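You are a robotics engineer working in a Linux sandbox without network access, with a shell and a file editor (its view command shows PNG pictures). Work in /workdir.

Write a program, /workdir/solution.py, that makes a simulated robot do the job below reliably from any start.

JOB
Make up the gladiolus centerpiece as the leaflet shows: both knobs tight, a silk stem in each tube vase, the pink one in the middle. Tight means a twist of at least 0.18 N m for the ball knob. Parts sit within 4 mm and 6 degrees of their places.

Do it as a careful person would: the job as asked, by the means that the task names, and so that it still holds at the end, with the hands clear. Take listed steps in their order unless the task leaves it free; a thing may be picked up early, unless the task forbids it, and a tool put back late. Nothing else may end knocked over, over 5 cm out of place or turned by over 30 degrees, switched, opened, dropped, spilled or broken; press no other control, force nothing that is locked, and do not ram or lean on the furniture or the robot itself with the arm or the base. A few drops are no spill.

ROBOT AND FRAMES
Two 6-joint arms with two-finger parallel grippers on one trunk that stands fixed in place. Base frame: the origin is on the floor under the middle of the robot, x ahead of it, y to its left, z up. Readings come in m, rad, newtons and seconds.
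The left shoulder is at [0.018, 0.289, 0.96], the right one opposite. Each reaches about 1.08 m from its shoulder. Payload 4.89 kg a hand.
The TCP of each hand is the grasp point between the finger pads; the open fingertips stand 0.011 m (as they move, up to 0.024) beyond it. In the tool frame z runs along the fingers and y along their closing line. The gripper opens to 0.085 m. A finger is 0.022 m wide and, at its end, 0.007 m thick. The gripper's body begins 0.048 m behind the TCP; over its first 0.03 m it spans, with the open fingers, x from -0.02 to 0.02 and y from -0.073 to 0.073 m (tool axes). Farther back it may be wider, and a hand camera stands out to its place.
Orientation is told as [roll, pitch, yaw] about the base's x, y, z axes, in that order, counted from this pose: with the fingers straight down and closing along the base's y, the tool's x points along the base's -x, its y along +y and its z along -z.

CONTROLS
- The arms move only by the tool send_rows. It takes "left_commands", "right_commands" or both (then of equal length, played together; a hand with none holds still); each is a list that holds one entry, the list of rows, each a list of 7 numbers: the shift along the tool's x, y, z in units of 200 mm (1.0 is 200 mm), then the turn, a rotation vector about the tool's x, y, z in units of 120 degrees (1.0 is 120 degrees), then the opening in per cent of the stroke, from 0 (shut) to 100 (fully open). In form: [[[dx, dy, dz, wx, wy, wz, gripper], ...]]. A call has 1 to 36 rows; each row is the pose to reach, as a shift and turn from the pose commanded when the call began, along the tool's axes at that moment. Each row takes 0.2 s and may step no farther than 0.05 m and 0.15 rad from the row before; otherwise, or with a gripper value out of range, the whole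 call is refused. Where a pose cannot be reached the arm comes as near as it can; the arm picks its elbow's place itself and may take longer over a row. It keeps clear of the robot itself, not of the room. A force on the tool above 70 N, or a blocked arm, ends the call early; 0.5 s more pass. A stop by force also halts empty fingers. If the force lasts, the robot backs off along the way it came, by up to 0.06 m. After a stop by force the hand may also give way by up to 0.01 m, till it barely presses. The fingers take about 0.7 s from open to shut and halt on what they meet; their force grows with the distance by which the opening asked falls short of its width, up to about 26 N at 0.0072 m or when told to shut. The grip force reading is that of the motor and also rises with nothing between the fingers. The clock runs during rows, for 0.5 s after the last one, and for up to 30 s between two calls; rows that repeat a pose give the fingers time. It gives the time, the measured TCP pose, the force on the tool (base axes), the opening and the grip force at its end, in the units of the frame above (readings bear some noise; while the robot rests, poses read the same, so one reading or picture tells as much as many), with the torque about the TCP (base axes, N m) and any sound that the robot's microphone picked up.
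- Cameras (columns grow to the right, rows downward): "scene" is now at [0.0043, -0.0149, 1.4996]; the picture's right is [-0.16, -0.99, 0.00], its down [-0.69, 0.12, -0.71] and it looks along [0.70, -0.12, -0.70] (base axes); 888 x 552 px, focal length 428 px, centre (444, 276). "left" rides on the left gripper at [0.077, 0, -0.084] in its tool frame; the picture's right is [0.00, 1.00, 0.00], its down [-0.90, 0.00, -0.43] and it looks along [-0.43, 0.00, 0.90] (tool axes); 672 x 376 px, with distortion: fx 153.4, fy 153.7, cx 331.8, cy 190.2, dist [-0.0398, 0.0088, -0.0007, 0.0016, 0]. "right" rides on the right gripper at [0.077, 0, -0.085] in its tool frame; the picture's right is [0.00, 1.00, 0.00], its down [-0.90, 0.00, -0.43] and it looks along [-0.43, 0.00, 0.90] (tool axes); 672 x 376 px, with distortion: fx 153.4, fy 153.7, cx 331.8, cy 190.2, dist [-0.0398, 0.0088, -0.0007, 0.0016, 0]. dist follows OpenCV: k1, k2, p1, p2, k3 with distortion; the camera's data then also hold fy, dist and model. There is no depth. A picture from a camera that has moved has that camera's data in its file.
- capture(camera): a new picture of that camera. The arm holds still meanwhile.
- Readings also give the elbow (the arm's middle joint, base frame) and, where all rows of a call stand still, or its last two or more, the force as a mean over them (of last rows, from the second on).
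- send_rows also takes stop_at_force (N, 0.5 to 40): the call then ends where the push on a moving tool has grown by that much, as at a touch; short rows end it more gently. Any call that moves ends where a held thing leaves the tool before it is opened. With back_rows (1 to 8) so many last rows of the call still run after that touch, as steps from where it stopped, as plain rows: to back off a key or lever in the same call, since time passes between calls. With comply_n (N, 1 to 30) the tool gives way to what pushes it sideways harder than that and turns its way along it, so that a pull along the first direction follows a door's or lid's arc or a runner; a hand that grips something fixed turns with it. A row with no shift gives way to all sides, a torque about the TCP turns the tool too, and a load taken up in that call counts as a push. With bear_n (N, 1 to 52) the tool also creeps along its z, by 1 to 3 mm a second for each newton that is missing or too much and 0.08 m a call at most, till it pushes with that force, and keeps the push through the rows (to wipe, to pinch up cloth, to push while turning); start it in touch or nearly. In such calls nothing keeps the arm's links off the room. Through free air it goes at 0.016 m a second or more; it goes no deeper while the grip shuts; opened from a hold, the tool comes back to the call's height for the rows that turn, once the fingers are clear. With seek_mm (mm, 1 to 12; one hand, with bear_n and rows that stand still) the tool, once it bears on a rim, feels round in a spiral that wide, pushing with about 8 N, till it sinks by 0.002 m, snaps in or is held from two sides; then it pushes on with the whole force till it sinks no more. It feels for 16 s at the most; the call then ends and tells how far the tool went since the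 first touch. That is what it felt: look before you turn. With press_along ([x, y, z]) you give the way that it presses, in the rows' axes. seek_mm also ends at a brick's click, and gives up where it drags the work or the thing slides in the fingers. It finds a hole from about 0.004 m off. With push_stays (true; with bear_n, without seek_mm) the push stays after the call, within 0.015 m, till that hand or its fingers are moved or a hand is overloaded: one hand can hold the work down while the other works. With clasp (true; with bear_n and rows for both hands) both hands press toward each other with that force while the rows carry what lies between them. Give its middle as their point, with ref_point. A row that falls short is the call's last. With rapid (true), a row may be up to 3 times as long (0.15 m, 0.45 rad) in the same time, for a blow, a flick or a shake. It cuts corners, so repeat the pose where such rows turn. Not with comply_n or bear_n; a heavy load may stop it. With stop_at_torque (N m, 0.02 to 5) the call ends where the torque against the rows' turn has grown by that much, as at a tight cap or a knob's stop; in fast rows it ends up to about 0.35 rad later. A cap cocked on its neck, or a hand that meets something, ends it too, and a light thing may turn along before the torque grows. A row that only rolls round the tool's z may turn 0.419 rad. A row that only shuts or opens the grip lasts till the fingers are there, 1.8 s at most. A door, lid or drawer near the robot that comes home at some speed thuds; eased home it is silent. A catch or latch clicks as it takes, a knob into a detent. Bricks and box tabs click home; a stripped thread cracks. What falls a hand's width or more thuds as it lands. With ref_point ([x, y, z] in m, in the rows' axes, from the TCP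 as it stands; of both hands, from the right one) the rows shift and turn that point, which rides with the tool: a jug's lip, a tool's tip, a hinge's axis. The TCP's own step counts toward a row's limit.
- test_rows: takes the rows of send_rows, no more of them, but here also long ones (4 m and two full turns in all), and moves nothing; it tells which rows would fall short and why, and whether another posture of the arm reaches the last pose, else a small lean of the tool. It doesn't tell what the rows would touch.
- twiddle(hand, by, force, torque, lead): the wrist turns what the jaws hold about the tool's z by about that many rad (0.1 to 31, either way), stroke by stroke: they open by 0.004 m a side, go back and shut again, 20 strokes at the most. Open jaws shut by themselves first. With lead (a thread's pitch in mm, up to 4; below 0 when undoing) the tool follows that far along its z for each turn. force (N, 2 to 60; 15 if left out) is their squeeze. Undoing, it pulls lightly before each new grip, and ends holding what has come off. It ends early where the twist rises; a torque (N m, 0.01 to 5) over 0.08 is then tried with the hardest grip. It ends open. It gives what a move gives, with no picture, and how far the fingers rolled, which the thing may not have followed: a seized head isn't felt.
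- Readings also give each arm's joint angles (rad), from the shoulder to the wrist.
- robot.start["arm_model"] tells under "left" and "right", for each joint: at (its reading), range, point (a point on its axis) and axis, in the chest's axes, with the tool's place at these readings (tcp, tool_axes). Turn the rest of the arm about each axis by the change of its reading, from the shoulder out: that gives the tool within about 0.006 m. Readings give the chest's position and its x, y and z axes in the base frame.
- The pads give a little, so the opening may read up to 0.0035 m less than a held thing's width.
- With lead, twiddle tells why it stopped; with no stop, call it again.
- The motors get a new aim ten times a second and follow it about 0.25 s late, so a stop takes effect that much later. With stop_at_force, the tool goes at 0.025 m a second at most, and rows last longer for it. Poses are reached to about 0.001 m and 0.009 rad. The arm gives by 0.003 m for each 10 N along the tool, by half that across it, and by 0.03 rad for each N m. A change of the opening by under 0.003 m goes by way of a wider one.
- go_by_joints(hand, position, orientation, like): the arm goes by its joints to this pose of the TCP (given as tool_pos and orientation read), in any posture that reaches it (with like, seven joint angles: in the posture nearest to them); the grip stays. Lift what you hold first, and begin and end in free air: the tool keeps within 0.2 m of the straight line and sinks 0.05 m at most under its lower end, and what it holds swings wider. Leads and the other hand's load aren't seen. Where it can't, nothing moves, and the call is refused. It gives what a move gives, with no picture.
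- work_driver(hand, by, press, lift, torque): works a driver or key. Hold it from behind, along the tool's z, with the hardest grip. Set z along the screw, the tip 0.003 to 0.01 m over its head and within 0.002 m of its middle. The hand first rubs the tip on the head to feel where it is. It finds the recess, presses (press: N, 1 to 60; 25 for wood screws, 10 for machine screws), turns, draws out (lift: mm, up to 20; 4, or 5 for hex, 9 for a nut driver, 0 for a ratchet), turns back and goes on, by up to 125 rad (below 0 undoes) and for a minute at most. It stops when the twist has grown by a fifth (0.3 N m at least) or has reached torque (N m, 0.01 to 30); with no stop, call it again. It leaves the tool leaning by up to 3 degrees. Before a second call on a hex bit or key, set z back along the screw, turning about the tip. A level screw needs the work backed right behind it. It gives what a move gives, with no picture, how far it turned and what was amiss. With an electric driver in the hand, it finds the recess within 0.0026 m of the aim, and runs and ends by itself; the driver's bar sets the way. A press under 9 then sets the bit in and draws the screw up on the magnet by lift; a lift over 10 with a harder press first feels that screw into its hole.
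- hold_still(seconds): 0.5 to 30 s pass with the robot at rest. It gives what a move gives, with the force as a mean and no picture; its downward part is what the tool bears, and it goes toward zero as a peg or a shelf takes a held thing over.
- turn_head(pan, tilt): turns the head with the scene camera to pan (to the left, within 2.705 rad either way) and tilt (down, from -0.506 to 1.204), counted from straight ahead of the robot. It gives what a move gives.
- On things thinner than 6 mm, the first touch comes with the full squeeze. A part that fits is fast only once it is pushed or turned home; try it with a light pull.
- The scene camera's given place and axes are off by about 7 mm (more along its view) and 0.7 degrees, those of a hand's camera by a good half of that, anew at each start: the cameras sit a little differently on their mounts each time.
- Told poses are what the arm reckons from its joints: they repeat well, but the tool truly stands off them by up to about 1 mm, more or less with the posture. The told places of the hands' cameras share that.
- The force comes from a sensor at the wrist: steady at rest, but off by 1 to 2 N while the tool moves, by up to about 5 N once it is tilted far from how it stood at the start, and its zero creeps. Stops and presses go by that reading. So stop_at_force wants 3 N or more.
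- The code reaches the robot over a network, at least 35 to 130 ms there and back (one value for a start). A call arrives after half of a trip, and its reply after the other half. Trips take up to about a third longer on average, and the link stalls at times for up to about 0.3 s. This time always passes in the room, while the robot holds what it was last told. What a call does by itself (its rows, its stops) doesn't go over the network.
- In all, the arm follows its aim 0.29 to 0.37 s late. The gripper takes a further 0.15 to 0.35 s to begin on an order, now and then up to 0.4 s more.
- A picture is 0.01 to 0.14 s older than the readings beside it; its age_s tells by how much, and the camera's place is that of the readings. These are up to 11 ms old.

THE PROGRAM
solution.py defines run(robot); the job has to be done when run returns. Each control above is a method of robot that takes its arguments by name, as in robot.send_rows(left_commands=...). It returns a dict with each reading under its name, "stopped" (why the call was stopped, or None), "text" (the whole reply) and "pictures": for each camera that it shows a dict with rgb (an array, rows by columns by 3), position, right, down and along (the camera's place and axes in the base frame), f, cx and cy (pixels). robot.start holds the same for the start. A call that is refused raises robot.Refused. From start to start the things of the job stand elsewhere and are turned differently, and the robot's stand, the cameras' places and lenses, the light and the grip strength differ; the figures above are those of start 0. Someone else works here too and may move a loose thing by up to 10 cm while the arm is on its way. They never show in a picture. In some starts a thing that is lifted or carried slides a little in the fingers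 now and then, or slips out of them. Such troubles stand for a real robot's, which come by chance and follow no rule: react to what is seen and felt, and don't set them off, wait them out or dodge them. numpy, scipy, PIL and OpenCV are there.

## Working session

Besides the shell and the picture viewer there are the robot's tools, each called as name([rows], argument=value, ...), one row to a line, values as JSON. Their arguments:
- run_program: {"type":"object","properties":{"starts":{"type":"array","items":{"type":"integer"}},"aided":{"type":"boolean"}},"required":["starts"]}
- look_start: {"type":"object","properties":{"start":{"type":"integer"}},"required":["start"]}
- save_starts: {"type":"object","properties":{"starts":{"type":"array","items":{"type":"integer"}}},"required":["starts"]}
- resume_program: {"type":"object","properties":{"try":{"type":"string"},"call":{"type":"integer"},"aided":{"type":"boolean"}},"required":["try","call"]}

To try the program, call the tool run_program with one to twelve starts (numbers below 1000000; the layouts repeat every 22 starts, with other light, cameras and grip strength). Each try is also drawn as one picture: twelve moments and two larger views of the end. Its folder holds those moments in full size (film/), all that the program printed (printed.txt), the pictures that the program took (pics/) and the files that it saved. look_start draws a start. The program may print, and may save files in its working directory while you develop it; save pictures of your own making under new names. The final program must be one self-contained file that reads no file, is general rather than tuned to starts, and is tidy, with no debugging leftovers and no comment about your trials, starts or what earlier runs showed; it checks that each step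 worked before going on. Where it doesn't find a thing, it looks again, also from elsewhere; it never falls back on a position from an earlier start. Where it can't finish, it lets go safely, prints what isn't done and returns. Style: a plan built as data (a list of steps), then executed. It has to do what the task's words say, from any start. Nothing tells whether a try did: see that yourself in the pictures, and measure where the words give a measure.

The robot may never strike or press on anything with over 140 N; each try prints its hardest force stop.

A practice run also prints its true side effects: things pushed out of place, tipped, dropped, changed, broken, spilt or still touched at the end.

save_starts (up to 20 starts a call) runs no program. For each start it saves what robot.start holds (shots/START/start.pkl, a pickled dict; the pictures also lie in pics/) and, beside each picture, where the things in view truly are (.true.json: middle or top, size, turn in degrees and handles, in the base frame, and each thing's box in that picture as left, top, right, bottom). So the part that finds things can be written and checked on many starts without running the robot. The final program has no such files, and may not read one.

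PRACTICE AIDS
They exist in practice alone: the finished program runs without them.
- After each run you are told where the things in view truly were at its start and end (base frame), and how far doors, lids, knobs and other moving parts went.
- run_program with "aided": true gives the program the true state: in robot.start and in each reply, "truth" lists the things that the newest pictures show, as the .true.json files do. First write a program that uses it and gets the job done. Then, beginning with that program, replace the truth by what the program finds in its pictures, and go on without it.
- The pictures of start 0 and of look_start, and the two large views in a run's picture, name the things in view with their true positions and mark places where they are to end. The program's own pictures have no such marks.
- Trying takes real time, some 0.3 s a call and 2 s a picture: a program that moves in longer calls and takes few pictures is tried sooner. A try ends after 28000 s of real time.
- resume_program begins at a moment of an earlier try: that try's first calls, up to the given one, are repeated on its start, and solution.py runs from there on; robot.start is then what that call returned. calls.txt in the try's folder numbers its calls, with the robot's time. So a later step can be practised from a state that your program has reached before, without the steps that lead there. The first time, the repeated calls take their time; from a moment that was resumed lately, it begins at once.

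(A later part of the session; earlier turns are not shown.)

```bash
cd /workdir; cat src/d_hand.py src/e_arm.py src/f_kinds.py
```

```text
# ---------------------------------------------------------------- the hand's shape (tool frame)

def fingertip(width):
    """How far the fingertips stand beyond the TCP at this opening."""
    return 0.024 - 0.94 * (0.0568 - np.sqrt(0.057 ** 2 - (width / 2 - 0.005) ** 2))


def corners(xs, ys, zs):
    return np.array(list(itertools.product(xs, ys, zs)))


def hand_hulls(width):
    """Convex pieces that cover what the hand's own camera sees of it."""
    half, tip = width / 2, fingertip(width)
    hulls = [corners((-0.02, 0.02), (-0.04, 0.04), (-0.054, -0.07))]
    for side in (-1, 1):
        joint = corners((-0.018, 0.018), side * (half + np.array([-0.001, 0.03])), (tip - 0.04, tip - 0.056))
        hulls.append(corners((-0.011, 0.011), side * (half + np.array([0, 0.012])), (tip, tip - 0.045)))
        hulls.append(np.vstack([joint, corners((-0.02, 0.02), (side * 0.006, side * 0.073), (-0.075,))]))
    return hulls


def hand_balls(width):
    """Rows of centre and radius of balls that cover the hand."""
    half, tip = width / 2, fingertip(width)
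    finger = [(x, half + 0.006, tip - back, 0.006) for x in (-0.005, 0.005) for back in (0.006, 0.018, 0.032)]
    linkage = [(0, half + 0.015, tip - 0.052, 0.016), (0, 0.05, -0.072, 0.022), (0, 0.019, -0.068, 0.023)]
    side = np.array(finger + linkage)
    middle = [(0, 0, z, 0.045) for z in (-0.115, -0.16, -0.21)]
    fittings = [(0.083, 0, -0.1, 0.026), (0.05, 0, -0.11, 0.02), (-0.038, 0, -0.104, 0.028)]
    return np.vstack([side, side * (1, -1, 1, 1), middle, fittings])


# ---------------------------------------------------------------- arms

UPPER_ARM, FOREARM, WRIST_OFFSET, WRIST_LINK, TOOL_LENGTH, LINK_RADIUS = 0.425, 0.392, 0.134, 0.1, 0.242, 0.06
STROKE = 0.085


def tool_axes(yaw=0.0, pitch=0.0, roll=0.0):
    """Fingers down and turned by yaw; then swung away from the camera's side by pitch and sideways by roll."""
    return Rotation.from_euler('ZYX', [yaw, -pitch, roll]).as_matrix() @ TOOL_DOWN


def blend(start, end, count):
    """Evenly spaced poses on the shortest way from start (left out) to end."""
    shares = np.arange(1, count + 1)[:, None] / count
    frames = np.tile(start, (count, 1, 1))
    frames[:, :3, 3] += shares * (end - start)[:3, 3]
    frames[:, :3, :3] = start[:3, :3] @ turn(shares * turn_vector(inverse(start) @ end))
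    return frames


def trace(waypoints, pace=0.04, swing=0.13):
    """The poses, one to a row, that lead from the first waypoint through the others."""
    legs = []
    for start, end in zip(waypoints, waypoints[1:]):
        size = max(norm((end - start)[:3, 3]) / pace, norm(turn_vector(inverse(start) @ end)) / swing)
        legs.append(blend(start, end, int(size) + 1))
    return np.concatenate(legs)


class Link:
    """The line to the robot, with its newest readings."""

    def __init__(self, robot):
        self.robot, self.readings = robot, dict(robot.start)

    def call(self, control, **arguments):
        try:
            reply = getattr(self.robot, control)(**arguments)
        except self.robot.Refused as refusal:
            raise Failed(f'{control} was refused: {refusal}') from refusal
        self.readings.update(reply)
        return reply

    def view(self, camera, mount):
        return View(self.call('capture', camera=camera)['pictures'][camera], mount)


class Arm:
    """One arm with its hand and its camera."""

    def __init__(self, link, side):
        self.link, self.side = link, side
        self.inward = 1 if side == 'right' else -1
        start = link.robot.start
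        self.root = np.add(start['arm_model'][side]['point'][0], start['chest position'])
        self.mount = np.zeros(6)
        self.camera = inverse(self.frame) @ View(start['pictures'][side], self.mount).told
        self.opening = STROKE
        self.aim = self.frame
        self.home = pose((0.45, -0.63 * self.inward, 1.15), tool_axes())
        self.load = self.hold = self.first_hold = None

    def read(self, name):
        return self.link.readings[f'{self.side}_{name}']

    @property
    def frame(self):
        return pose(self.read('tool_pos'), Rotation.from_euler('xyz', self.read('orientation')).as_matrix() @ TOOL_DOWN)

    @property
    def width(self):
        return self.read('grip_width')

    @property
    def force(self):
        return np.array(self.read('force'))

    @property
    def balls(self):
        """Balls that cover the hand and its load, in the tool frame."""
        if self.load is None:
            return hand_balls(self.opening)
        balls = self.load.kind.body.balls
        return np.vstack([hand_balls(self.width), np.column_stack([apply(self.load.local, balls[:, :3]), balls[:, 3]])])

    def holds(self, part, frame):
        """Notes that the hand holds the part, which is at this pose."""
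        part.put(frame, self)
        self.load = part
        self.hold = self.first_hold = part.local

    def posture(self, frames):
        """For tool poses: how far they are inside the arm's range (m), the last joint, and elbow and wrist points."""
        tool_x, tool_z = frames[..., :3, 0], frames[..., :3, 2]
        wrist = frames[..., :3, 3] - TOOL_LENGTH * tool_z - self.root
        aside = np.arcsin(WRIST_OFFSET / np.maximum(norm(wrist[..., :2]), WRIST_OFFSET))
        azimuth = np.arctan2(wrist[..., 1], wrist[..., 0]) - self.inward * aside
        forward = np.stack([np.cos(azimuth), np.sin(azimuth), 0 * azimuth], -1)
        leftward = np.cross(Z, forward)
        link = np.cross(tool_z, leftward)
        squareness, link = norm(link), unit(link)
        knuckle = wrist - WRIST_LINK * link
        ahead, above = (knuckle * forward).sum(-1), knuckle[..., 2]
        span = np.hypot(ahead, above)
        lift = np.arccos(np.clip((span ** 2 + UPPER_ARM ** 2 - FOREARM ** 2) / (2 * span * UPPER_ARM), -1, 1))
        lift = (lift + np.arctan2(above, ahead))[..., None]
        elbow = UPPER_ARM * (np.cos(lift) * forward + np.sin(lift) * Z)
        roll = np.arctan2((np.cross(tool_x, link) * tool_z).sum(-1), -(tool_x * link).sum(-1))
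        slack = np.minimum.reduce([UPPER_ARM + FOREARM - 0.008 - span, span - 0.25, 0.2 * (2.95 - abs(roll)),
                                   0.2 * (squareness - 0.35), 0.2 * ((link * forward).sum(-1) + 0.2)])
        forearm_end = knuckle - self.inward * WRIST_OFFSET * leftward
        return slack, roll, np.stack([(elbow + 2 * forearm_end) / 3, forearm_end, knuckle, wrist], -2) + self.root

    def send(self, frames, opening=None, **options):
        """Plays the poses as rows. Tells whether a force or torque stopped them."""
        self.opening = self.opening if opening is None else opening
        grip = float(np.clip(100 * self.opening / STROKE, 0, 100))
        for first in range(0, len(frames), 36):
            steps = inverse(self.aim) @ np.array(frames[first:first + 36])
            turns = Rotation.from_matrix(steps[:, :3, :3]).as_rotvec()
            rows = np.column_stack([steps[:, :3, 3] / 0.2, turns / np.radians(120), np.full(len(steps), grip)])
            reply = self.link.call('send_rows', **{f'{self.side}_commands': [rows.tolist()]}, **options)
            stopped = bool(reply['stopped']) or 'out of reach' in reply['text']
            self.aim = self.frame if stopped else tidy(frames[first + len(steps) - 1])
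            if self.load is not None and ('left the tool' in reply['text'] or self.width < 0.003):
                name, self.load = self.load.kind.name, None
                raise Failed(f'the {name} has slipped out of the {self.side} hand')
            if stopped:
                return True
        return False

    def move(self, *waypoints, pace=0.04, swing=0.13, rest=2, **options):
        legs = [list(trace(leg, pace, swing)) for leg in zip((self.aim,) + waypoints, waypoints)]
        return self.send([frame for leg in legs for frame in leg + leg[-1:] * rest], **options)

    def ease(self, goal, force=15, rest=2):
        """Goes to a nearby pose, but stops where something pushes back with this force. Tells whether it stopped."""
        return self.move(goal, pace=0.004, rest=rest, stop_at_force=force)

    def settle(self, goal):
        """Goes to a nearby pose as exactly as the arm can. Tells whether the way was free."""
        for _ in range(4):
            if self.ease(goal):
                return False
            if displacement(goal, self.frame) < 0.0009:
                break
            self.aim = blend(self.aim, self.frame, 3)[1]
        return True

    def grip(self, opening):
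        self.send([self.aim] * 2, opening)

    def look(self):
        """A picture with the hand masked out. Its place is reckoned from the tool's, so that the two agree."""
        view = self.link.view(self.side, self.mount)
        view.tool = pose(self.read('tool_pos'), view.told[:3, :3] @ self.camera[:3, :3].T)
        view.told = view.tool @ self.camera
        for hull in hand_hulls(self.width):
            view.hide(apply(view.tool, hull), 4)
        return view


# ---------------------------------------------------------------- solids

def block(length, width, low, high, x=0.0):
    return pose((x, 0, (low + high) / 2)), (length / 2, width / 2, (high - low) / 2), 0.0


def rod(radius, low, high, x=0.0):
    return pose((x, 0, (low + high) / 2)), (radius, radius, (high - low) / 2), radius


class Solids:
    """Boxes whose upright edges may be rounded, each given as (pose, half sizes, radius)."""

    def __init__(self, pieces):
        self.pieces = list(pieces)
        self.inward = np.array([inverse(frame) for frame, _, _ in self.pieces]).reshape(-1, 4, 4)
        self.half = np.array([half for _, half, _ in self.pieces]).reshape(-1, 3)
        self.radius = np.array([radius for _, _, radius in self.pieces])

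    def local(self, points):
        turned = np.asarray(points) @ self.inward[:, :3, :3].reshape(-1, 3).T
        return turned.reshape(np.shape(points)[:-1] + self.half.shape) + self.inward[:, :3, 3]

    def distance(self, points):
        """How far each point is from the nearest solid; about zero or less inside one."""
        x, y, z = np.moveaxis(abs(self.local(points)) - self.half, -1, 0)
        beside = np.hypot(np.maximum(x + self.radius, 0), np.maximum(y + self.radius, 0)) - self.radius
        return np.hypot(np.maximum(beside, 0), np.maximum(z, 0)).min(-1, initial=1.0)

    def hides(self, eye, points, own=False):
        """Which points lie in or behind a solid; a part's own solid does not hide the points on it."""
        start, ends = self.local(eye), self.local(points)
        sight = np.where(ends == start, 1e-9, ends - start)
        near, far = np.sort([(side * self.half - start) / sight for side in (-1, 1)], 0)
        crossed = np.maximum(near.max(-1), 0) < np.minimum(far.min(-1), 1)
        on_it = (abs(ends) < self.half + 0.0015).all(-1)
        return (crossed & ~(on_it & own)).any(-1)

    @cached_property
    def balls(self):
        """Rows of centre and radius that fill the solids."""
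        rows = []
        for frame, half, _ in self.pieces:
            radius = min(half)
            spans = [np.linspace(radius - h, h - radius, 1 + int(np.ceil((h - radius) / max(radius, 0.009)))) for h in half]
            rows += [(*centre, radius) for centre in apply(frame, corners(*spans))]
        return np.array(rows)


# ---------------------------------------------------------------- what marks a part in a picture

@dataclass(frozen=True)
class Cue:
    """A way in which a spot differs from its surroundings: a mix of log red, green and blue."""
    mix: tuple
    surroundings: float
    level: float


DARK = Cue((-0.33, -0.33, -0.33), 0.07, 0.35)
PALE = Cue((-1, 0, 1), 0.25, 0.12)
WHITE = Cue((-1, 0, 1), 0.7, 0.3)
GOLDEN = Cue((0.5, 0.5, -1), 0.09, 0.35)
GREEN = Cue((-1, 1, 0), 0.11, 0.13)
STALK = Cue((-1, 1.3, -0.3), 0.03, 0.15)
PETAL = Cue((0, -1, 1), 0.25, 0.15)


def board_marks(length, width, top, holes, pale=1.0):
    hollows = [ring(x, top, 0.006, 4)[:, :3] for x in holes]
    face = corners(np.linspace(-0.45, 0.45, 14) * length, (-0.018, 0.018), (top,))
    between = corners(holes[-1] * np.array([-1.33, -0.5, 0.5, 1.33]), (-0.006, 0.006), (top,))
    beside = corners(np.linspace(-0.4, 0.4, 5) * length, np.array([-1, 1]) * (width / 2 + 0.01), (top,))
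    return [(DARK, 1.0, np.vstack(hollows)), (DARK, -0.5, face), (DARK, -0.5, between),
            (PALE, 0.5 * pale, face), (PALE, -0.3 * pale, beside)]


def axis_points(*heights):
    return corners((0,), (0,), heights)


def ball_marks(height):
    return [(GOLDEN, 1.0, ring(0, height, 0.007, 6)[:, :3]), (GOLDEN, -1.0, ring(0, height, 0.024, 12)[:, :3])]


POST_MARKS = [(GOLDEN, 0.6, corners(POSTS, (0,), (0.05, 0.085)))]
BASE_MARKS = board_marks(BOARD_LENGTH, BASE_WIDTH, BASE_TOP, HOLES) + POST_MARKS
RAIL_MARKS = board_marks(BOARD_LENGTH, RAIL_WIDTH, RAIL_THICKNESS, HOLES)
STAND_MARKS = board_marks(BOARD_LENGTH, RAIL_WIDTH, RAIL_TOP, HOLES) + POST_MARKS
HOLDER_MARKS = board_marks(HOLDER_LENGTH, HOLDER_WIDTH, HOLDER_TOP, HOLDER_HOLES, pale=0)
KNOB_MARKS = ball_marks(KNOB_CENTRE)
TUBE_MARKS = [(GREEN, 1.0, np.vstack([ring(0, z, 0.005, 3)[:, :3] for z in (0.005, 0.04, 0.07, 0.1, 0.14)])),
              (GREEN, -0.2, axis_points(-0.03, 0.18))]
LYING_TUBE_MARKS = [(GREEN, 1.0, corners((0,), (-0.006, 0.006), np.linspace(0.005, 0.14, 7))),
                    (GREEN, -0.3, axis_points(-0.02, 0.165))]
STEM_MARKS = [(STALK, 1.0, axis_points(*np.linspace(0.005, 0.15, 12))), (STALK, -0.3, axis_points(-0.012, -0.02)),
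              (PETAL, 0.5, corners((0,), (-0.012, 0.012), np.linspace(0.175, 0.27, 5)))]
LEAFLET_MARKS = [(WHITE, 1.0, sheet_points(np.linspace(-0.47, 0.47, 9), np.array([[0.03], [0.3]]))),
                 (WHITE, -0.5, sheet_points(np.linspace(-0.47, 0.47, 9), 0) - 0.015 * X),
                 (WHITE, -0.5, sheet_points(np.array([-0.54, 0.54]), 0.03))]


# ---------------------------------------------------------------- kinds of things

@dataclass(eq=False)
class Rest:
    """A way to rest on the bench, told from a level frame at `height` above it.

    The part may have any of the `poses` in that frame and shows `marks` there. `freedom` is how far it may be off from a
    first guess; `play` is what more it may be off by, which takes several pictures to tell.
    """
    height: float
    poses: np.ndarray
    marks: list
    yaws: np.ndarray
    freedom: dict
    play: dict

    def at(self, x, y, yaw=0.0):
        return flat(x, y, yaw, TABLE + self.height)

    def under(self, frame):
        """The level frame that goes with this pose of the part."""
        x, y, z = (frame @ inverse(self.poses[0]))[:3, 3]
        return flat(x, y, bearing(frame[:3, 1]) - np.pi / 2, z)


def standing(marks, yaws=(0,), height=0.0, play=()):
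    freedom = {0: 0.02, 1: 0.02} | ({2: 0.0003, 5: 0.2} if len(yaws) > 1 else {})
    return Rest(height, pose()[None], marks, np.radians(yaws), freedom, dict(play))


def sloping(middle, tilt):
    """The pose that puts the point `middle` up a part's axis at the origin, with the axis rising by tilt along x."""
    return pose(axes=turn(Y * (np.pi / 2 - tilt))) @ pose(-middle * Z)


def lying(marks, yaws, middle, height, tilt=0.0, play=()):
    frame = sloping(middle, tilt)
    rest = standing([(cue, weight, apply(frame, points)) for cue, weight, points in marks], yaws, height, play)
    return replace(rest, poses=frame[None])


def tumbled(ground):
    """A knob that has fallen over rests on its ball, with its foot on the ground or in the air."""
    poses = [spun(yaw) @ sloping(KNOB_CENTRE, tilt) for tilt in (0.2, -0.5, -1.1) for yaw in np.radians(range(0, 360, 30))]
    rest = standing(ball_marks(0), FULL_TURN[::2], ground + KNOB_RADIUS)
    return replace(rest, poses=np.array(poses), freedom=rest.freedom | {4: 0.2, 5: 0.5})


@dataclass(eq=False)
class Kind:
    """Its rests are the usual ones, the likeliest first; its perches are where it may come to lie on other things."""
    name: str
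    outline: object
    body: Solids
    rests: list
    perches: list = ()
    enough: float = 0.35
    sure: float = 0.55


HALF_TURN, FULL_TURN, PROPPED = range(0, 180, 3), range(0, 360, 3), {2: 0.012, 4: 0.12}
BASE_BODY = [block(BOARD_LENGTH, BASE_WIDTH, 0, BASE_TOP)] + [rod(COLLAR_RADIUS, BASE_TOP, STUD_TOP, x) for x in POSTS]
SHEET = pose(sheet_points(0, 0.5)[0] + 0.01 * X, turn(Y * np.arctan2(SHEET_LEAN, SHEET_TOP)))

BASE = Kind('base', base_outline, Solids(BASE_BODY), [standing(BASE_MARKS, HALF_TURN)])
STAND = Kind('stand', stand_outline, Solids(BASE_BODY + [block(BOARD_LENGTH, RAIL_WIDTH, COLLAR_TOP, RAIL_TOP)]),
             [standing(STAND_MARKS, HALF_TURN)], enough=0.27)
HOLDER = Kind('tube holder', holder_outline, Solids([block(HOLDER_LENGTH, HOLDER_WIDTH, 0, HOLDER_TOP)]),
              [standing(HOLDER_MARKS, HALF_TURN)], enough=0.45)
RAIL = Kind('rail', rail_outline, Solids([block(BOARD_LENGTH, RAIL_WIDTH, 0, RAIL_THICKNESS)]),
            [standing(RAIL_MARKS, HALF_TURN)],
            [standing(RAIL_MARKS, HALF_TURN, height, PROPPED | {3: 0.3}) for height in (0.012, BASE_TOP)])
KNOB = Kind('knob', knob_outline, Solids([rod(KNOB_RADIUS, 0, KNOB_CENTRE + KNOB_RADIUS)]),
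            [standing(KNOB_MARKS), tumbled(0)], [standing(KNOB_MARKS, height=BASE_TOP), tumbled(BASE_TOP)],
            enough=0.3, sure=0.5)
TUBE = Kind('tube vase', tube_outline, Solids([rod(TUBE_RADIUS, 0, TUBE_LENGTH)]),
            [standing(TUBE_MARKS), lying(LYING_TUBE_MARKS, FULL_TURN[::2], TUBE_LENGTH / 2, TUBE_RADIUS)],
            [lying(LYING_TUBE_MARKS, FULL_TURN[::2], TUBE_LENGTH / 2, height, tilt, PROPPED)
             for height, tilt in ((0.038, 0), (0.028, 0.22), (0.045, 0.5), (0.06, 0.9), (0.072, 1.25))], enough=0.3)
STEM = Kind('stem', stem_outline, Solids([rod(STEM_RADIUS, 0, STEM_LENGTH), rod(BLOOM_RADIUS, STALK_LENGTH, 0.295)]),
            [lying(STEM_MARKS, FULL_TURN, STALK_LENGTH, STEM_REST),
             lying(STEM_MARKS, FULL_TURN, STALK_LENGTH, 0.033, -0.1, {2: 0.004, 4: 0.04})],
            [lying(STEM_MARKS, FULL_TURN, STALK_LENGTH, height, tilt, PROPPED)
             for height in np.arange(0.03, 0.16, 0.025) for tilt in np.arange(-0.6, 0.9, 0.2)
             if min(height - 0.158 * np.sin(tilt), height + 0.2 * np.sin(tilt)) > -0.01])
LEAFLET = Kind('leaflet', leaflet_outline,
               Solids([(SHEET, (0.012, SHEET_WIDTH / 2, 0.15), 0.0), block(0.17, SHEET_WIDTH, 0, 0.03, 0.1)]),
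               [standing(LEAFLET_MARKS, range(-15, 16, 3))], enough=0.27)
```

```bash
cd /workdir; cat src/g_find.py src/h_bench.py
```

```text
# ---------------------------------------------------------------- searching pictures

CELL = 0.003


def level_grid(low, high):
    xs, ys = (np.arange(a, b, CELL) for a, b in zip(low, high))
    return np.stack(np.broadcast_arrays(xs[:, None], ys, TABLE), -1)


class Search:
    """Maps of a stretch of the bench, drawn from some pictures, in which parts are looked for by their marks."""
    UNSEEN = 0.3

    def __init__(self, views, low, high):
        self.views, self.low, self.high = views, np.array(low[:2]), np.array(high[:2])
        self.grid = level_grid(self.low - 0.25, self.high + 0.25)
        self.maps, self.found = {}, {}

    def contrast(self, view, cue, height):
        """The cue's strength in a level plane as one picture shows it, and how sharply it does so."""
        points = self.grid + height * Z
        pixels = view.project(points)
        shown = view.shows(pixels)
        values = 100 * np.log(view.sample(pixels) + 8) @ cue.mix
        values = np.where(shown, values - np.median(values[shown]) if shown.any() else 0, 0)
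        window = int(cue.surroundings / CELL) | 1
        around = cv2.medianBlur(np.clip(values + 128.5, 0, 255).astype(np.uint8), window) - 128.0
        sharpness = view.focal[0] / (norm(points - view.eye) + 0.15)
        return np.clip((values - around) / (100 * cue.level), 0, 1), shown * sharpness

    def strength(self, cue, height):
        key = cue, round(height / 0.004)
        if key not in self.maps:
            values, weights = np.moveaxis([self.contrast(view, cue, height) for view in self.views], 1, 0)
            self.maps[key] = (((values * weights).sum(0) + self.UNSEEN) / (weights.sum(0) + 1)).astype(np.float32)
        return self.maps[key]

    def scores(self, rest, frame, shape=(1, 1)):
        """How well a part's marks show about this level frame, and at so many cells from there along x and y."""
        total = np.zeros(shape, np.float32)
        last = np.subtract(self.grid.shape[:2], shape)
        for cue, weight, points in rest.marks:
            points = apply(frame, points) - self.grid[0, 0]
            cells = np.clip(np.round(points[:, :2] / CELL).astype(int), 0, last)
            for (i, j), height in zip(cells, points[:, 2]):
                total += np.float32(weight / len(points)) * self.strength(cue, height)[i:i + shape[0], j:j + shape[1]]
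        return total / sum(max(weight, 0) for _, weight, _ in rest.marks)

    def candidates(self, rest, count=30):
        """The likeliest level frames of a part that rests in this way, the best first."""
        if rest not in self.found:
            shape = tuple(((self.high - self.low) / CELL).astype(int) + 1)
            frames = [rest.at(*self.low, yaw) for yaw in rest.yaws]
            scores = np.array([self.scores(rest, frame, shape) for frame in frames])
            best = scores.max(0)
            peaks = np.argwhere(best == ndimage.maximum_filter(best, 9))
            peaks = peaks[np.argsort(-best[tuple(peaks.T)])[:count]]
            self.found[rest] = [shifted(frames[scores[:, i, j].argmax()], (i * CELL, j * CELL, 0)) for i, j in peaks]
        return self.found[rest]


# ---------------------------------------------------------------- what is known of the bench

WORK_AREA = (0.58, -0.75), (1.16, 0.56)
BETWEEN_ARMS = (0.58, -0.55), (1.16, 0.55)
BACK_OF_BENCH = (0.92, -0.9), (1.25, 0.8)


@dataclass(eq=False)
class Thing:
    """Its pose is kept relative to its carrier, which is a hand, the stand, or none when it rests on the bench."""
    kind: Kind
    local: np.ndarray
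    rest: Rest
    carrier: object = None
    pink: bool = False

    @property
    def frame(self):
        return self.local if self.carrier is None else self.carrier.frame @ self.local

    @property
    def middle(self):
        return apply(self.frame, self.kind.body.balls[:, :3].mean(0))

    @property
    def pieces(self):
        return [(self.frame @ frame, half, radius) for frame, half, radius in self.kind.body.pieces]

    def has_left(self, frame):
        """Tells whether the thing is more than a finger's thickness away from that pose."""
        box = np.vstack([apply(piece, corners(*np.outer(half, (-1, 1)))) for piece, half, _ in self.kind.body.pieces])
        return norm(apply(self.frame, box) - apply(frame, box)).max() > 0.007

    def put(self, frame, carrier=None):
        self.local = tidy(frame if carrier is None else inverse(carrier.frame) @ frame)
        self.carrier = carrier

    def cover(self, view, margin):
        for frame, half, _ in self.pieces:
            view.hide(apply(frame, corners(*np.outer(half, (-1, 1)))), margin)


def probes(*radii):
    """Level offsets to try: none, and then rings of these radii."""
    rings = [radius * heading(np.arange(6 * k) * np.pi / (3 * k)) for k, radius in enumerate(radii, 1)]
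    return np.vstack([np.zeros(3), *rings])


def sway(offset, pivot):
    """The move that offsets a load's foot: a plain shift, or a lean about a pivot at the rail's height."""
    if pivot is None:
        return pose(offset)
    return pose(pivot) @ pose(axes=turn(np.cross(offset, Z) / (RAIL_MIDDLE - BASE_TOP))) @ pose(-pivot)


def colour(views, points):
    """The log of the mean colour at these points, and how many of them show."""
    colours = np.vstack([view.sample(pixels)[view.shows(pixels)] for view in views for pixels in [view.project(points)]])
    return np.log(colours.sum(0) / max(len(colours), 1) + 4), len(colours)


def is_pink(stem, views):
    red, green, _ = colour(views, apply(stem, corners((-0.01, 0.01), (-0.01, 0.01), np.linspace(0.175, 0.27, 12))))[0]
    return red - green > 0.25


def openness(tube, views):
    """Evidence that the top end of a tube at this pose is the open one: seen from outside, that is paler than the wall."""
    evidence = 0.0
    for view in views:
        sight = apply(inverse(tube), view.eye) - TUBE_LENGTH * Z
        across = 0.022 * heading(bearing(sight) + np.pi / 2)
        wall = axis_points(*np.linspace(0.07, 0.1, 8))
        spots = ring(0, TUBE_LENGTH, 0.005, 8)[:, :3], wall, np.vstack([wall[::2] + across, wall[::2] - across])
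        (end, wall, beside), shown = zip(*(colour([view], apply(tube, points)) for points in spots))
        tint = wall - beside
        if min(shown) > 6 and 0.3 < unit(sight)[2] < 0.93 and tint @ GREEN.mix > 0.1:
            area = unit(sight)[2] * (view.focal[0] / norm(sight)) ** 2
            evidence += area * np.clip(0.75 - ((end - beside) @ GREEN.mix) / (tint @ GREEN.mix), -0.3, 0.3)
    return evidence


def righted(kind, frame, views):
    """A fallen tube's outline is the same either way round, so its ends are told apart by their look."""
    if kind is not TUBE or frame[2, 2] > 0.99:
        return frame
    reversed_ = frame @ pose(TUBE_LENGTH * Z, turn(X * np.pi))
    return reversed_ if openness(reversed_, views) > openness(frame, views) else frame


def stalk_contrast(stem, view, solids):
    """How much darker than its sides the darkest line through a vase is, or None if too little of the vase shows."""
    shares = np.linspace(0.1, 1, 24)[:, None]
    axis = apply(stem, shares * 0.15 * Z)
    shown = view.shows(view.project(axis)) & ~solids.hides(view.eye, axis)
    if shown.sum() < 12:
        return None
    across, leans = heading(bearing(view.eye - axis[0]) + np.pi / 2), np.linspace(-0.009, 0.009, 13)
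    lines = np.array([axis + (low + (high - low) * shares) * across for low in leans for high in leans])[:, shown]
    left, middle, right = (np.log(view.sample(view.project(lines + s * across))[..., 2] + 8) for s in (-0.0062, 0, 0.0062))
    return np.median(np.minimum(left, right) - middle, 1).max()


class Bench:
    def __init__(self):
        self.things = []
        self.bare = None

    def loose(self, *kinds):
        return [thing for thing in self.things if thing.kind in kinds and thing.carrier is None]

    def count(self, kind):
        return sum(thing.kind is kind for thing in self.things)

    def solids(self, *left_out):
        """The solids of all things but these and what is in a hand."""
        return Solids(p for t in self.things if t not in left_out and not isinstance(t.carrier, Arm) for p in t.pieces)

    def solids_around(self, thing):
        """The solids that stay where they are when this thing moves."""
        return self.solids(thing, *(other for other in self.things if other.carrier is thing))

    def fit(self, thing, views, frame=None, freedom=None, pivot=None):
        """A fit that starts from the thing's known pose or the given one; it is yet to be adjusted."""
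        frame = thing.frame if frame is None else frame
        pivot = thing.rest.under(frame) if pivot is None else pivot
        return Fit(thing.kind, frame, views, freedom or thing.rest.freedom, self.solids(thing), pivot)

    def is_possible(self, thing, frame):
        """Tells whether the thing would be clear of the others at this pose, and not in mid-air."""
        balls = thing.kind.body.balls
        centres, radii = apply(frame, balls[:, :3]), balls[:, 3]
        gaps = self.solids_around(thing).distance(centres)
        is_low = centres[:, 2].max() < TABLE + 0.1 if thing.kind is STEM else (centres[:, 2] - radii).min() < TABLE + 0.008
        return (is_low or (gaps - radii).min() < 0.008) and np.mean(gaps < 0.5 * radii) < 0.25

    def seated(self, rest, frame):
        """A tube that stands within the holder stands on its floor."""
        raised = shifted(frame, HOLDER_FLOOR * Z)
        in_holder = any(Solids(holder.pieces).distance(raised[:3, 3]) < 0.001 for holder in self.loose(HOLDER))
        return raised if rest is TUBE.rests[0] and in_holder else frame

    def best_place(self, thing, search, rests, to_beat):
        """Where the search shows the thing best, other things' places left aside: (likeness, pose, rest)."""
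        best = 0.0, None, None
        for rest in rests:
            freedom = rest.freedom | (rest.play if len(search.views) > 2 else {})
            spots = (spot for spot in search.candidates(rest) if search.scores(rest, spot) + 0.1 > to_beat)
            guesses = ([frame for frame in spot @ rest.poses if self.is_possible(thing, frame)] for spot in spots)
            for frames in itertools.islice(filter(None, guesses), 4):
                fit = clearest(adjust([self.fit(thing, search.views, self.seated(rest, frame), freedom, rest.under(frame))])
                               for frame in frames)
                likeness = fit.agreement * search.scores(rest, rest.under(fit.frame)).item()
                if likeness > to_beat and self.is_possible(thing, fit.frame):
                    best, to_beat = (likeness, righted(thing.kind, fit.frame, search.views), rest), 1.1 * likeness
            if best[0] > 2 * thing.kind.enough:
                break
        return best

    def locate(self, thing, search, enough=None):
        """Updates the thing's pose if the search shows it anywhere. Tells whether it does."""
        kind, enough = thing.kind, enough or thing.kind.enough
        best = self.best_place(thing, search, kind.rests, enough)
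        if best[0] < 0.5:
            perches = [rest for rest in kind.perches if len(search.views) > 2 or rest is thing.rest]
            best = max(best, self.best_place(thing, search, perches, max(enough, 1.25 * best[0])), key=lambda found: found[0])
        _, frame, rest = best
        if frame is None:
            return False
        is_reversed = kind in (BASE, STAND) and frame[:3, 0] @ thing.frame[:3, 0] < 0
        thing.put(frame @ spun(np.pi * is_reversed))
        thing.rest = rest
        return True

    def discover(self, kind, count, search, enough=None):
        """Adds things of this kind till so many are known or no more show."""
        while self.count(kind) < count:
            thing = Thing(kind, pose(), kind.rests[0])
            if not self.locate(thing, search, enough):
                return
            thing.pink = kind is STEM and is_pink(thing.frame, search.views)
            self.things.append(thing)

    def confirm(self, thing, views, just_seen=False):
        """Refines the thing's pose, unless the newest of the pictures shows that it is no longer there.

        The pose of a thing that was just seen well is not changed for a picture that shows little of it.
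        """
        newest = refit(self.fit(thing, views[-1:]))
        share = newest.looked_for / len(thing.kind.outline(np.ones(3)))
        if (just_seen or len(views) > 1) and share < 0.3:
            return share < 0.1 or newest.agreement > 0.3
        if newest.agreement < thing.kind.sure:
            return False
        thing.put(righted(thing.kind, adjust([self.fit(thing, views, newest.frame)], (3, 2, 1.5)).frame, views))
        return True

    def shows_seated(self, part, views):
        """Tells whether the pictures show the part at its seat on the stand, or None if they show too little of the seat.

        Several pictures also tell if it stands too high there, or if a tube leans in the rail's hole; it then gets that pose.
        """
        if part.kind is STEM:
            opaque = self.solids(*(thing for thing in self.things if thing.kind in (STEM, TUBE)))
            contrasts = [c for view in views if (c := stalk_contrast(part.frame, view, opaque)) is not None]
            return bool(np.median(contrasts) > 0.22) if contrasts else None
        several = len(views) > 1
        frames = [shifted(part.frame, rise * Z) for rise in ((0, 0.006, 0.014) if several else (0,))]
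        play, hole = {0: 0.002, 1: 0.002, 2: 0.002}, pose(apply(part.carrier.frame, (*part.local[:2, 3], RAIL_MIDDLE)))
        if several and part.kind is TUBE:
            frames += [sway(offset, hole[:3, 3]) @ frames[-1] for offset in probes(0.006)[1:]]
            play |= {3: 0.02, 4: 0.02}
        fit = clearest(refit(self.fit(part, views, frame, play, hole)) for frame in frames)
        if fit.looked_for < 10:
            return None
        if several and (fit.frame - part.frame)[2, 3] > 0.003:
            part.put(fit.frame, part.carrier)
        return bool(fit.agreement > (0.4 if several else 0.33))

    def map_bare_top(self, view):
        """Notes how far each spot is from the bench's edge and from whatever else lies there besides the parts."""
        pixels = view.project(level_grid(*WORK_AREA))
        colours = cv2.GaussianBlur(np.log(view.sample(pixels) + 8), (0, 0), 1)
        smooth = np.hypot(*np.gradient(colours, axis=(0, 1))).max(-1) < 0.05
        in_picture = view.shows(pixels)
        for thing in self.loose(BASE, STAND, RAIL, HOLDER, KNOB, TUBE):
            thing.cover(view, 4)
        patches, _ = ndimage.label(in_picture & (smooth | ~view.shows(pixels)))
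        view.free[:] = 1
        top = ndimage.binary_closing(patches == np.bincount(patches[patches > 0]).argmax(), np.ones((5, 5)))
        self.bare = CELL * ndimage.distance_transform_edt(top)

    def room(self, thing, frames):
        """How far the thing would be from all others, and from the edge, at each of these poses on the bench."""
        balls = thing.kind.body.balls
        centres = carried(frames, balls[:, :3])
        cells = np.moveaxis((centres[..., :2] - WORK_AREA[0]) / CELL, -1, 0)
        bare = ndimage.map_coordinates(self.bare, cells, order=1) + 0.005
        return (np.minimum(self.solids_around(thing).distance(centres), bare) - balls[:, 3]).min(-1)
```

```bash
cd /workdir; cat src/i_plan.py
```

```text
# ---------------------------------------------------------------- ways to hold the parts

@dataclass
class Handling:
    """How a kind of part is held. Grips are tool poses in its frame, each with a cost; each may be spun about its z."""
    grips: np.ndarray
    costs: np.ndarray
    spins: np.ndarray
    opening: float
    width: float

    def grasps(self, frame):
        return frame @ self.spins @ self.grips[:, None]

    def only(self, *numbers):
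        return replace(self, grips=self.grips[list(numbers)], costs=self.costs[list(numbers)])


def reaching(point, axes, depth, width):
    """The tool pose in which the fingertips reach so far past the point."""
    return pose(point + (depth - fingertip(width)) * axes[:, 2], axes)


def round_handling(height, grips, opening, width):
    """Grips as (pitch, depth) on the point at this height on the part's axis."""
    poses = [reaching(height * Z, tool_axes(0, pitch), depth, width) for pitch, depth in grips]
    spins = [spun(angle) for angle in np.radians(range(0, 360, 15))]
    return Handling(np.array(poses), 0.05 * np.arange(len(poses)), np.array(spins), opening, width)


def board_handling(bottom, offsets):
    """Grips across a board that bring the lowest corner of the fingertips nearly down to this height."""
    grips, costs = [], []
    for x, pitch, roll in itertools.product(offsets, np.arange(-0.3, 0.91, 0.15), (0, 0.05, -0.05, 0.1, -0.1)):
        tips = (x + 0.008 * np.sin(pitch), 0, bottom + 0.002 + 0.011 * abs(np.sin(pitch)) + 0.033 * abs(roll))
        grips.append(reaching(tips, tool_axes(0, pitch, roll), 0, RAIL_WIDTH))
        costs.append(20 * abs(x) + 20 * abs(roll) + abs(pitch))
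    return Handling(np.array(grips), np.array(costs), np.array([spun(0), spun(np.pi)]), 0.06, RAIL_WIDTH)


def fallen_handling(kind, frame):
    """Grips from above on a knob or a tube that lies at this pose; the fingertips nearly touch what it lies on."""
    usual = HANDLING[kind]
    heights = (KNOB_CENTRE,) if kind is KNOB else TUBE_LENGTH - np.array([0.015, 0.04, 0.07])
    skews = (0, 0.45, -0.45) if kind is KNOB and frame[2, 2] > -0.2 else (0,)
    grips, costs = [], []
    for height, skew, yaw, pitch in itertools.product(heights, skews, (0, np.pi), np.arange(-0.75, 0.91, 0.15)):
        depth = (usual.width / 2 - 0.0014 - 0.011 * abs(np.sin(pitch))) / np.cos(pitch)
        axes = tool_axes(bearing(frame[:3, 2]) + yaw + skew, pitch)
        grips.append(inverse(frame) @ reaching(apply(frame, height * Z), axes, depth, usual.width))
        costs.append(abs(skew) + (0.011 - depth) / 0.005)
    return replace(usual, grips=np.array(grips), costs=np.array(costs), spins=pose()[None])


LIFT = 0.04
GRIP_PLAY = {0: 0.003, 1: 0.0007, 2: 0.003, 3: 0.008, 4: 0.03, 5: 0.008}
HANDLING = {
    RAIL: board_handling(0, (0, 0.035, -0.035, 0.07, -0.07)),
    STAND: board_handling(COLLAR_TOP - 0.004, (0, 0.035, -0.035)),
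    KNOB: round_handling(KNOB_CENTRE, [(0, 0.017), (0, 0.013), (0.3, 0.015), (0.6, 0.013), (0.9, 0.013)], 0.042, 0.025),
    TUBE: round_handling(TUBE_LENGTH - 0.012, [(pitch, 0.018) for pitch in (0, 0.2, 0.4, 0.6, 0.8, 1.0)], 0.044, 0.0243),
    STEM: round_handling(0.135, [(pitch, 0.016) for pitch in (1.27, 1.42, 1.57)], 0.03, 0.0074),
}
SEATING = HANDLING | {KNOB: HANDLING[KNOB].only(0), TUBE: HANDLING[TUBE].only(0, 1, 2, 3, 4)}
TURNING = HANDLING[KNOB].only(1)
# How a part is put down on the bench: ready to be taken to its seat, or as a stage in standing it up.
READY = {RAIL: RAIL.rests[0], KNOB: KNOB.rests[0], TUBE: TUBE.rests[0], STEM: STEM.rests[1]}
FALLEN = {KNOB: KNOB.rests[1], TUBE: TUBE.rests[1]}


# ---------------------------------------------------------------- choosing grasps and paths

def dread(margin, scale):
    """A cost that rises as a margin runs out."""
    return np.where(margin > 0, np.exp(-np.maximum(margin, 0) / scale), np.inf)


def brink(frames):
    """How much a part held at these poses would risk falling off the front of the bench."""
    return np.clip((BENCH_FRONT + 0.14 - frames[..., 0, 3]) / 0.1, 0, 3)


def backed(frame, distance):
    """The tool pose drawn back along the fingers."""
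    return frame @ pose(-distance * Z)


def within_reach(arm, frame):
    """The pose, drawn toward the shoulder as far as it has to be."""
    inward = unit((arm.root - frame[:3, 3]) * (1, 1, 0))
    frames = np.array([shifted(frame, distance * inward) for distance in np.arange(0, 0.3, 0.005)])
    return frames[np.argmax(arm.posture(frames)[0] > 0.004)]


def margins(arm, frames, balls, solids):
    """For tool poses: the arm's slack, the gap to the solids, and the height of the lowest point over the bench."""
    slack, _, links = arm.posture(frames)
    centres = np.concatenate([carried(frames, balls[:, :3]), links], -2)
    radii = np.r_[balls[:, 3], np.full(links.shape[-2], LINK_RADIUS)]
    gap = np.zeros(slack.shape)
    gap[slack > 0] = (solids.distance(centres[slack > 0]) - radii).min(-1)
    return slack, gap, (centres[..., 2] - radii).min(-1) - TABLE


def obliqueness(grasps):
    """The cost of slanting fingers, and of a slanting closing line."""
    return 1.5 * (1 + grasps[..., 2, 2]) + 12 * abs(grasps[..., 2, 1])


def awkwardness(arm, grasps, rise, opening, solids):
    """The cost of working at each grasp, with the way in along the fingers and the way straight up."""
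    frames = np.array([backed(grasps, distance) for distance in (0, 0.03, 0.06)]
                      + [pose(share * rise * Z) @ grasps for share in (0.5, 1)])
    slack, gap, height = (values.min(0) for values in margins(arm, frames, hand_balls(opening), solids))
    _, roll, links = arm.posture(grasps)
    wrist_height = links[..., 2].min(-1) - LINK_RADIUS - TABLE
    return (2 * dread(slack, 0.012) + 4 * dread(gap, 0.008) + dread(height + 0.001, 0.0001)
            + 2 * dread(wrist_height, 0.04) + 0.06 * roll ** 2)


def askew(grasps, frame):
    """The cost of looking at the stand end-on from these tool poses, when frame's x runs along it."""
    return 0.6 * (1 - abs(grasps[..., :3, 1] @ frame[:3, 0]))


@dataclass
class Place:
    """Where a part is to go: its pose there, how it rests if that is on the bench, how far above it starts, and what takes it."""
    frame: np.ndarray
    rest: Rest = None
    rise: float = 0.05
    into: Thing = None


@dataclass
class Carry:
    """A way to take a thing to a place: the arm, and the grip with the spin in which it is picked up."""
    cost: float
    thing: Thing
    arm: Arm = None
    grip: np.ndarray = None
    spin: np.ndarray = None
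    place: Place = None

    @property
    def grasp(self):
        return self.thing.frame @ self.spin @ self.grip


def cheapest(ways):
    return min(ways, key=lambda way: way.cost)


def is_fallen(kind, frame):
    return kind in FALLEN and frame[2, 2] < 0.95


def spot_at(rest, x, y):
    return Place(rest.at(x, y) @ rest.poses[0], rest)


class Planner:
    def __init__(self, arms, bench):
        self.arms, self.bench = arms, bench

    def direct(self, thing, frame, place):
        """The best way for one arm to take the thing from this pose to the place."""
        kind, here, there = thing.kind, self.bench.solids(thing), self.bench.solids(thing, place.into)
        if place.rest is None:
            handling = SEATING[kind]
        else:
            handling = fallen_handling(kind, frame) if is_fallen(kind, frame) else HANDLING[kind]
        picks, ways = handling.grasps(frame), [Carry(np.inf, thing)]
        for arm in self.arms:
            costs = handling.costs[:, None] + obliqueness(picks) + awkwardness(arm, picks, LIFT, handling.opening, here)
            usable = np.isfinite(costs.min(1))
            if usable.any():
                puts = place.frame @ HANDLING[kind].spins @ handling.grips[usable, None]
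                costs[usable] += awkwardness(arm, puts, place.rise, handling.opening, there).min(1, keepdims=True)
                grip, spin = np.unravel_index(costs.argmin(), costs.shape)
                ways.append(Carry(costs.min(), thing, arm, handling.grips[grip], handling.spins[spin], place))
        return cheapest(ways)

    def regrip(self, part, handling):
        """The best way to take hold of a part that is on the stand."""
        grasps, solids = handling.grasps(part.frame), self.bench.solids(part)
        costs = handling.costs[:, None] + obliqueness(grasps) + askew(grasps, part.carrier.frame)
        costs = costs + [awkwardness(arm, grasps, 0.02, handling.opening, solids) for arm in self.arms]
        arm, grip, spin = np.unravel_index(costs.argmin(), costs.shape)
        return Carry(costs.min(), part, self.arms[arm], handling.grips[grip], handling.spins[spin])

    def free_spots(self, thing, rest, count=16):
        """Roomy places on the bench between the arms, none of them close to another."""
        xs, ys = np.arange(0.6, 0.95, 0.015), np.arange(-0.5, 0.3, 0.015)
        frames = np.array([rest.at(x, y, yaw) for x in xs for y in ys for yaw in rest.yaws[::5]]) @ rest.poses[0]
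        room = self.bench.room(thing, frames)
        farthest = np.max([norm((frames[:, :3, 3] - arm.root)[:, :2]) for arm in self.arms], 0)
        costs = 4 * dread(room, 0.02) + np.exp((farthest - 0.92) / 0.1) + 0.5 * brink(frames) * (thing.kind in FALLEN)
        spots = []
        for number in np.argsort(costs):
            frame = frames[number]
            if len(spots) < count and room[number] > 0.012 and all(displacement(frame, s.frame) > 0.04 for s in spots):
                spots.append(Place(frame, rest))
        return spots

    def onward(self, thing, spot, place):
        """The cost of getting the thing from a spot on the bench to the place, standing it up on the way if it lies."""
        if spot.rest is READY[thing.kind]:
            return self.direct(thing, spot.frame, place).cost
        upright = spot_at(READY[thing.kind], *spot.rest.under(spot.frame)[:2, 3])
        return self.direct(thing, spot.frame, upright).cost + 2 + self.onward(thing, upright, place)

    def carry(self, thing, place):
        """The way to the place, or else to a spot from where the thing can be taken there."""
        best, kind = self.direct(thing, thing.frame, place), thing.kind
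        for rest, bearable in [(READY[kind], 6)] + [(FALLEN.get(kind), 14)] * int(is_fallen(kind, thing.frame)):
            for spot in self.free_spots(thing, rest) if best.cost > bearable else ():
                first = self.direct(thing, thing.frame, spot)
                first.cost += 2 + 4 * dread(self.bench.room(thing, spot.frame), 0.01)
                first.cost += (brink(spot.frame) + 2 * norm((spot.frame - thing.frame)[:3, 3])) * (kind in FALLEN)
                if first.cost < best.cost:
                    first.cost += self.onward(thing, spot, place)
                    best = cheapest([best, first])
        return best

    def aim_at(self, arm, place):
        """The cost of bringing the arm's load to the place, and the spin there that suits the arm best."""
        handling, solids = HANDLING[arm.load.kind], self.bench.solids(place.into)
        grasps = place.frame @ handling.spins @ inverse(arm.load.local)
        costs = awkwardness(arm, grasps, place.rise, handling.opening, solids)
        costs += askew(grasps, place.frame) if place.rest is None else obliqueness(grasps)
        return costs.min(), handling.spins[costs.argmin()]

    def upright_cost(self, arm, stands, solids):
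        """The cost of turning knobs on both posts of the stand at each of these poses."""
        tops = carried(stands, corners(POSTS, (0,), (RAIL_TOP + KNOB_CENTRE + 0.01,)))
        frames = np.tile(pose(axes=TOOL_DOWN), tops.shape[:-1] + (1, 1))
        frames[..., :3, 3] = tops + 0.04 * Z
        return (2 * dread(arm.posture(frames)[0], 0.012) + 4 * dread(solids.distance(tops - 0.015 * Z) - 0.037, 0.008)).max(-1)

    def is_handy(self, stand):
        return min(self.upright_cost(arm, stand.frame, self.bench.solids_around(stand)) for arm in self.arms) < 1.2

    def slide(self, stand):
        """The way to slide the stand to where an upright hand reaches both posts."""
        solids, handling = self.bench.solids_around(stand), HANDLING[STAND]
        moves = corners(np.arange(-0.2, 0.03, 0.01), np.arange(-0.1, 0.11, 0.02), np.linspace(-0.8, 0.8, 11))
        goals = np.array([shifted(stand.frame, (x, y, 0)) @ spun(yaw) for x, y, yaw in moves])
        costs = np.min([self.upright_cost(arm, goals, solids) for arm in self.arms], 0)
        costs += 0.4 * norm(moves / (0.05, 0.05, 0.5)) ** 1.5 + 3 * dread(self.bench.room(stand, goals) - 0.002, 0.012)
        least_room = min(0.008, 0.7 * self.bench.room(stand, stand.frame))
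        for goal in goals[np.argsort(costs)][:np.isfinite(costs).sum()]:
            if self.bench.room(stand, blend(stand.frame, goal, 10)).min() < least_room:
                continue
            grasps = np.array([handling.grasps(frame) for frame in (stand.frame, goal)])
            rated = handling.costs[:, None] + [awkwardness(arm, grasps, LIFT, handling.opening, solids).sum(0) for arm in self.arms]
            arm, grip, spin = np.unravel_index(rated.argmin(), rated.shape)
            if np.isfinite(rated.min()):
                return Carry(rated.min(), stand, self.arms[arm], handling.grips[grip], handling.spins[spin], Place(goal))
        raise Failed('there is no room to bring the stand within reach')

    def lookout(self, arm, view, hover, thing):
        """A pose near hover from which the hand's camera looks down on much of the thing, past the fingers and their load."""
        shifts = [distance * heading(angle) + up * Z for distance in (0, 0.05, 0.1, 0.15, 0.2)
                  for angle in np.arange(8) * np.pi / 4 for up in (-0.12, -0.06, 0, 0.04)]
        slant = np.arctan2(norm(hover[:2, 2]), -hover[2, 2])
        tilts = [hover @ pose(axes=turn(Y * angle)) for angle in np.arange(0, slant + 0.01, 0.4)]
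        frames = np.array([shifted(tilted, shift) for tilted in tilts for shift in shifts])
        slack, gap, height = margins(arm, frames, arm.balls, self.bench.solids())
        costs = dread(slack, 0.005) + dread(gap, 0.012) + dread(height, 0.02) + 1.5 * norm((frames - hover)[:, :3, 3])
        costs += 0.5 * np.maximum(brink(frames) - brink(hover), 0)
        points, others = apply(thing.frame, thing.kind.outline(Z)[::4, :3]), self.bench.solids(thing)
        for number in np.flatnonzero(costs < 1):
            as_now = view.tool @ inverse(frames[number])
            eye = apply(inverse(as_now), view.eye)
            shown = view.shows(view.project(apply(as_now, points))) & ~others.hides(eye, points)
            costs[number] -= 1.5 * np.mean(shown * np.minimum(1, 0.22 * (eye - points)[:, 2] / norm(eye - points) ** 2))
        return frames[costs.argmin()]

    def side_view(self, part):
        """An arm, and a pose for it beside the stand, from which its camera looks across at a part on the stand."""
        spots = corners((0.04,), np.outer((0.13, 0.16, 0.19, 0.23), (-1, 1)).ravel(), (0.19, 0.23, 0.28))
        under = part.carrier.frame @ pose(part.local[0, 3] * X)
        frames = np.array([under @ spun(yaw) @ pose(spot, TOOL_DOWN) for yaw in (0, np.pi) for spot in spots])
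        costs = 8 * norm((frames - under)[:, :3, 3])
        costs = costs + [awkwardness(arm, frames, 0, 0.03, self.bench.solids()) + norm((frames - arm.frame)[:, :3, 3])
                         for arm in self.arms]
        arm, number = np.unravel_index(costs.argmin(), costs.shape)
        return self.arms[arm], frames[number]

    def is_clear(self, arm, frame):
        return min(margins(arm, frame[None], arm.balls, self.bench.solids())) > 0

    def route(self, arm, goal):
        """Waypoints to the goal: out and up from where the hand is, across, and in."""
        solids, balls, is_laden = self.bench.solids(), arm.balls, arm.load is not None

        def cost(*waypoints):
            frames = trace(waypoints, 0.02, 0.1)
            slack, gap, height = margins(arm, frames, balls, solids)
            perils = 0.5 * dread(gap, 0.012) + 0.3 * dread(height, 0.015) + 0.05 * dread(slack, 0.005)
            return (0.02 + 0.03 * (height < TUBE_LENGTH + 0.03) + 0.03 * brink(frames) * is_laden + perils).sum()

        def ways_out(frame):
            inward = unit((arm.root - frame[:3, 3]) * (1, 1, 0))
            backs = (0, 0.07, 0.14, 0.24) + (-0.07,) * is_laden
            shifts = [up * Z + back * inward for up in (0, 0.05, 0.1, 0.15, 0.22) for back in backs]
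            ends = [shifted(frame, shift) for shift in shifts] + [backed(frame, 0.1), backed(frame, 0.2)]
            return [(cost(frame, end), end) for end in ends]

        def across(first, last):
            if abs(arm.posture(first)[1] - arm.posture(last)[1]) < 2.5:
                return [[]]
            halfway = blend(first, last, 2)[0]
            return [[], [halfway @ spun(np.pi)], [pose(halfway[:3, 3], spun(np.pi)[:3, :3] @ halfway[:3, :3])]]

        options = [(a + b + norm((last - first)[:3, 3]), a + b, first, last)
                   for (a, first), (b, last) in itertools.product(ways_out(arm.aim), ways_out(goal))]
        best, waypoints = np.inf, None
        for at_least, ends, first, last in sorted(options, key=lambda option: option[0]):
            if at_least >= best:
                break
            for between in across(first, last):
                if (total := ends + cost(first, *between, last)) < best:
                    best, waypoints = total, [first, *between, last, goal]
        if waypoints is None:
            raise Failed(f'the {arm.side} hand has no clear way')
        return waypoints
```

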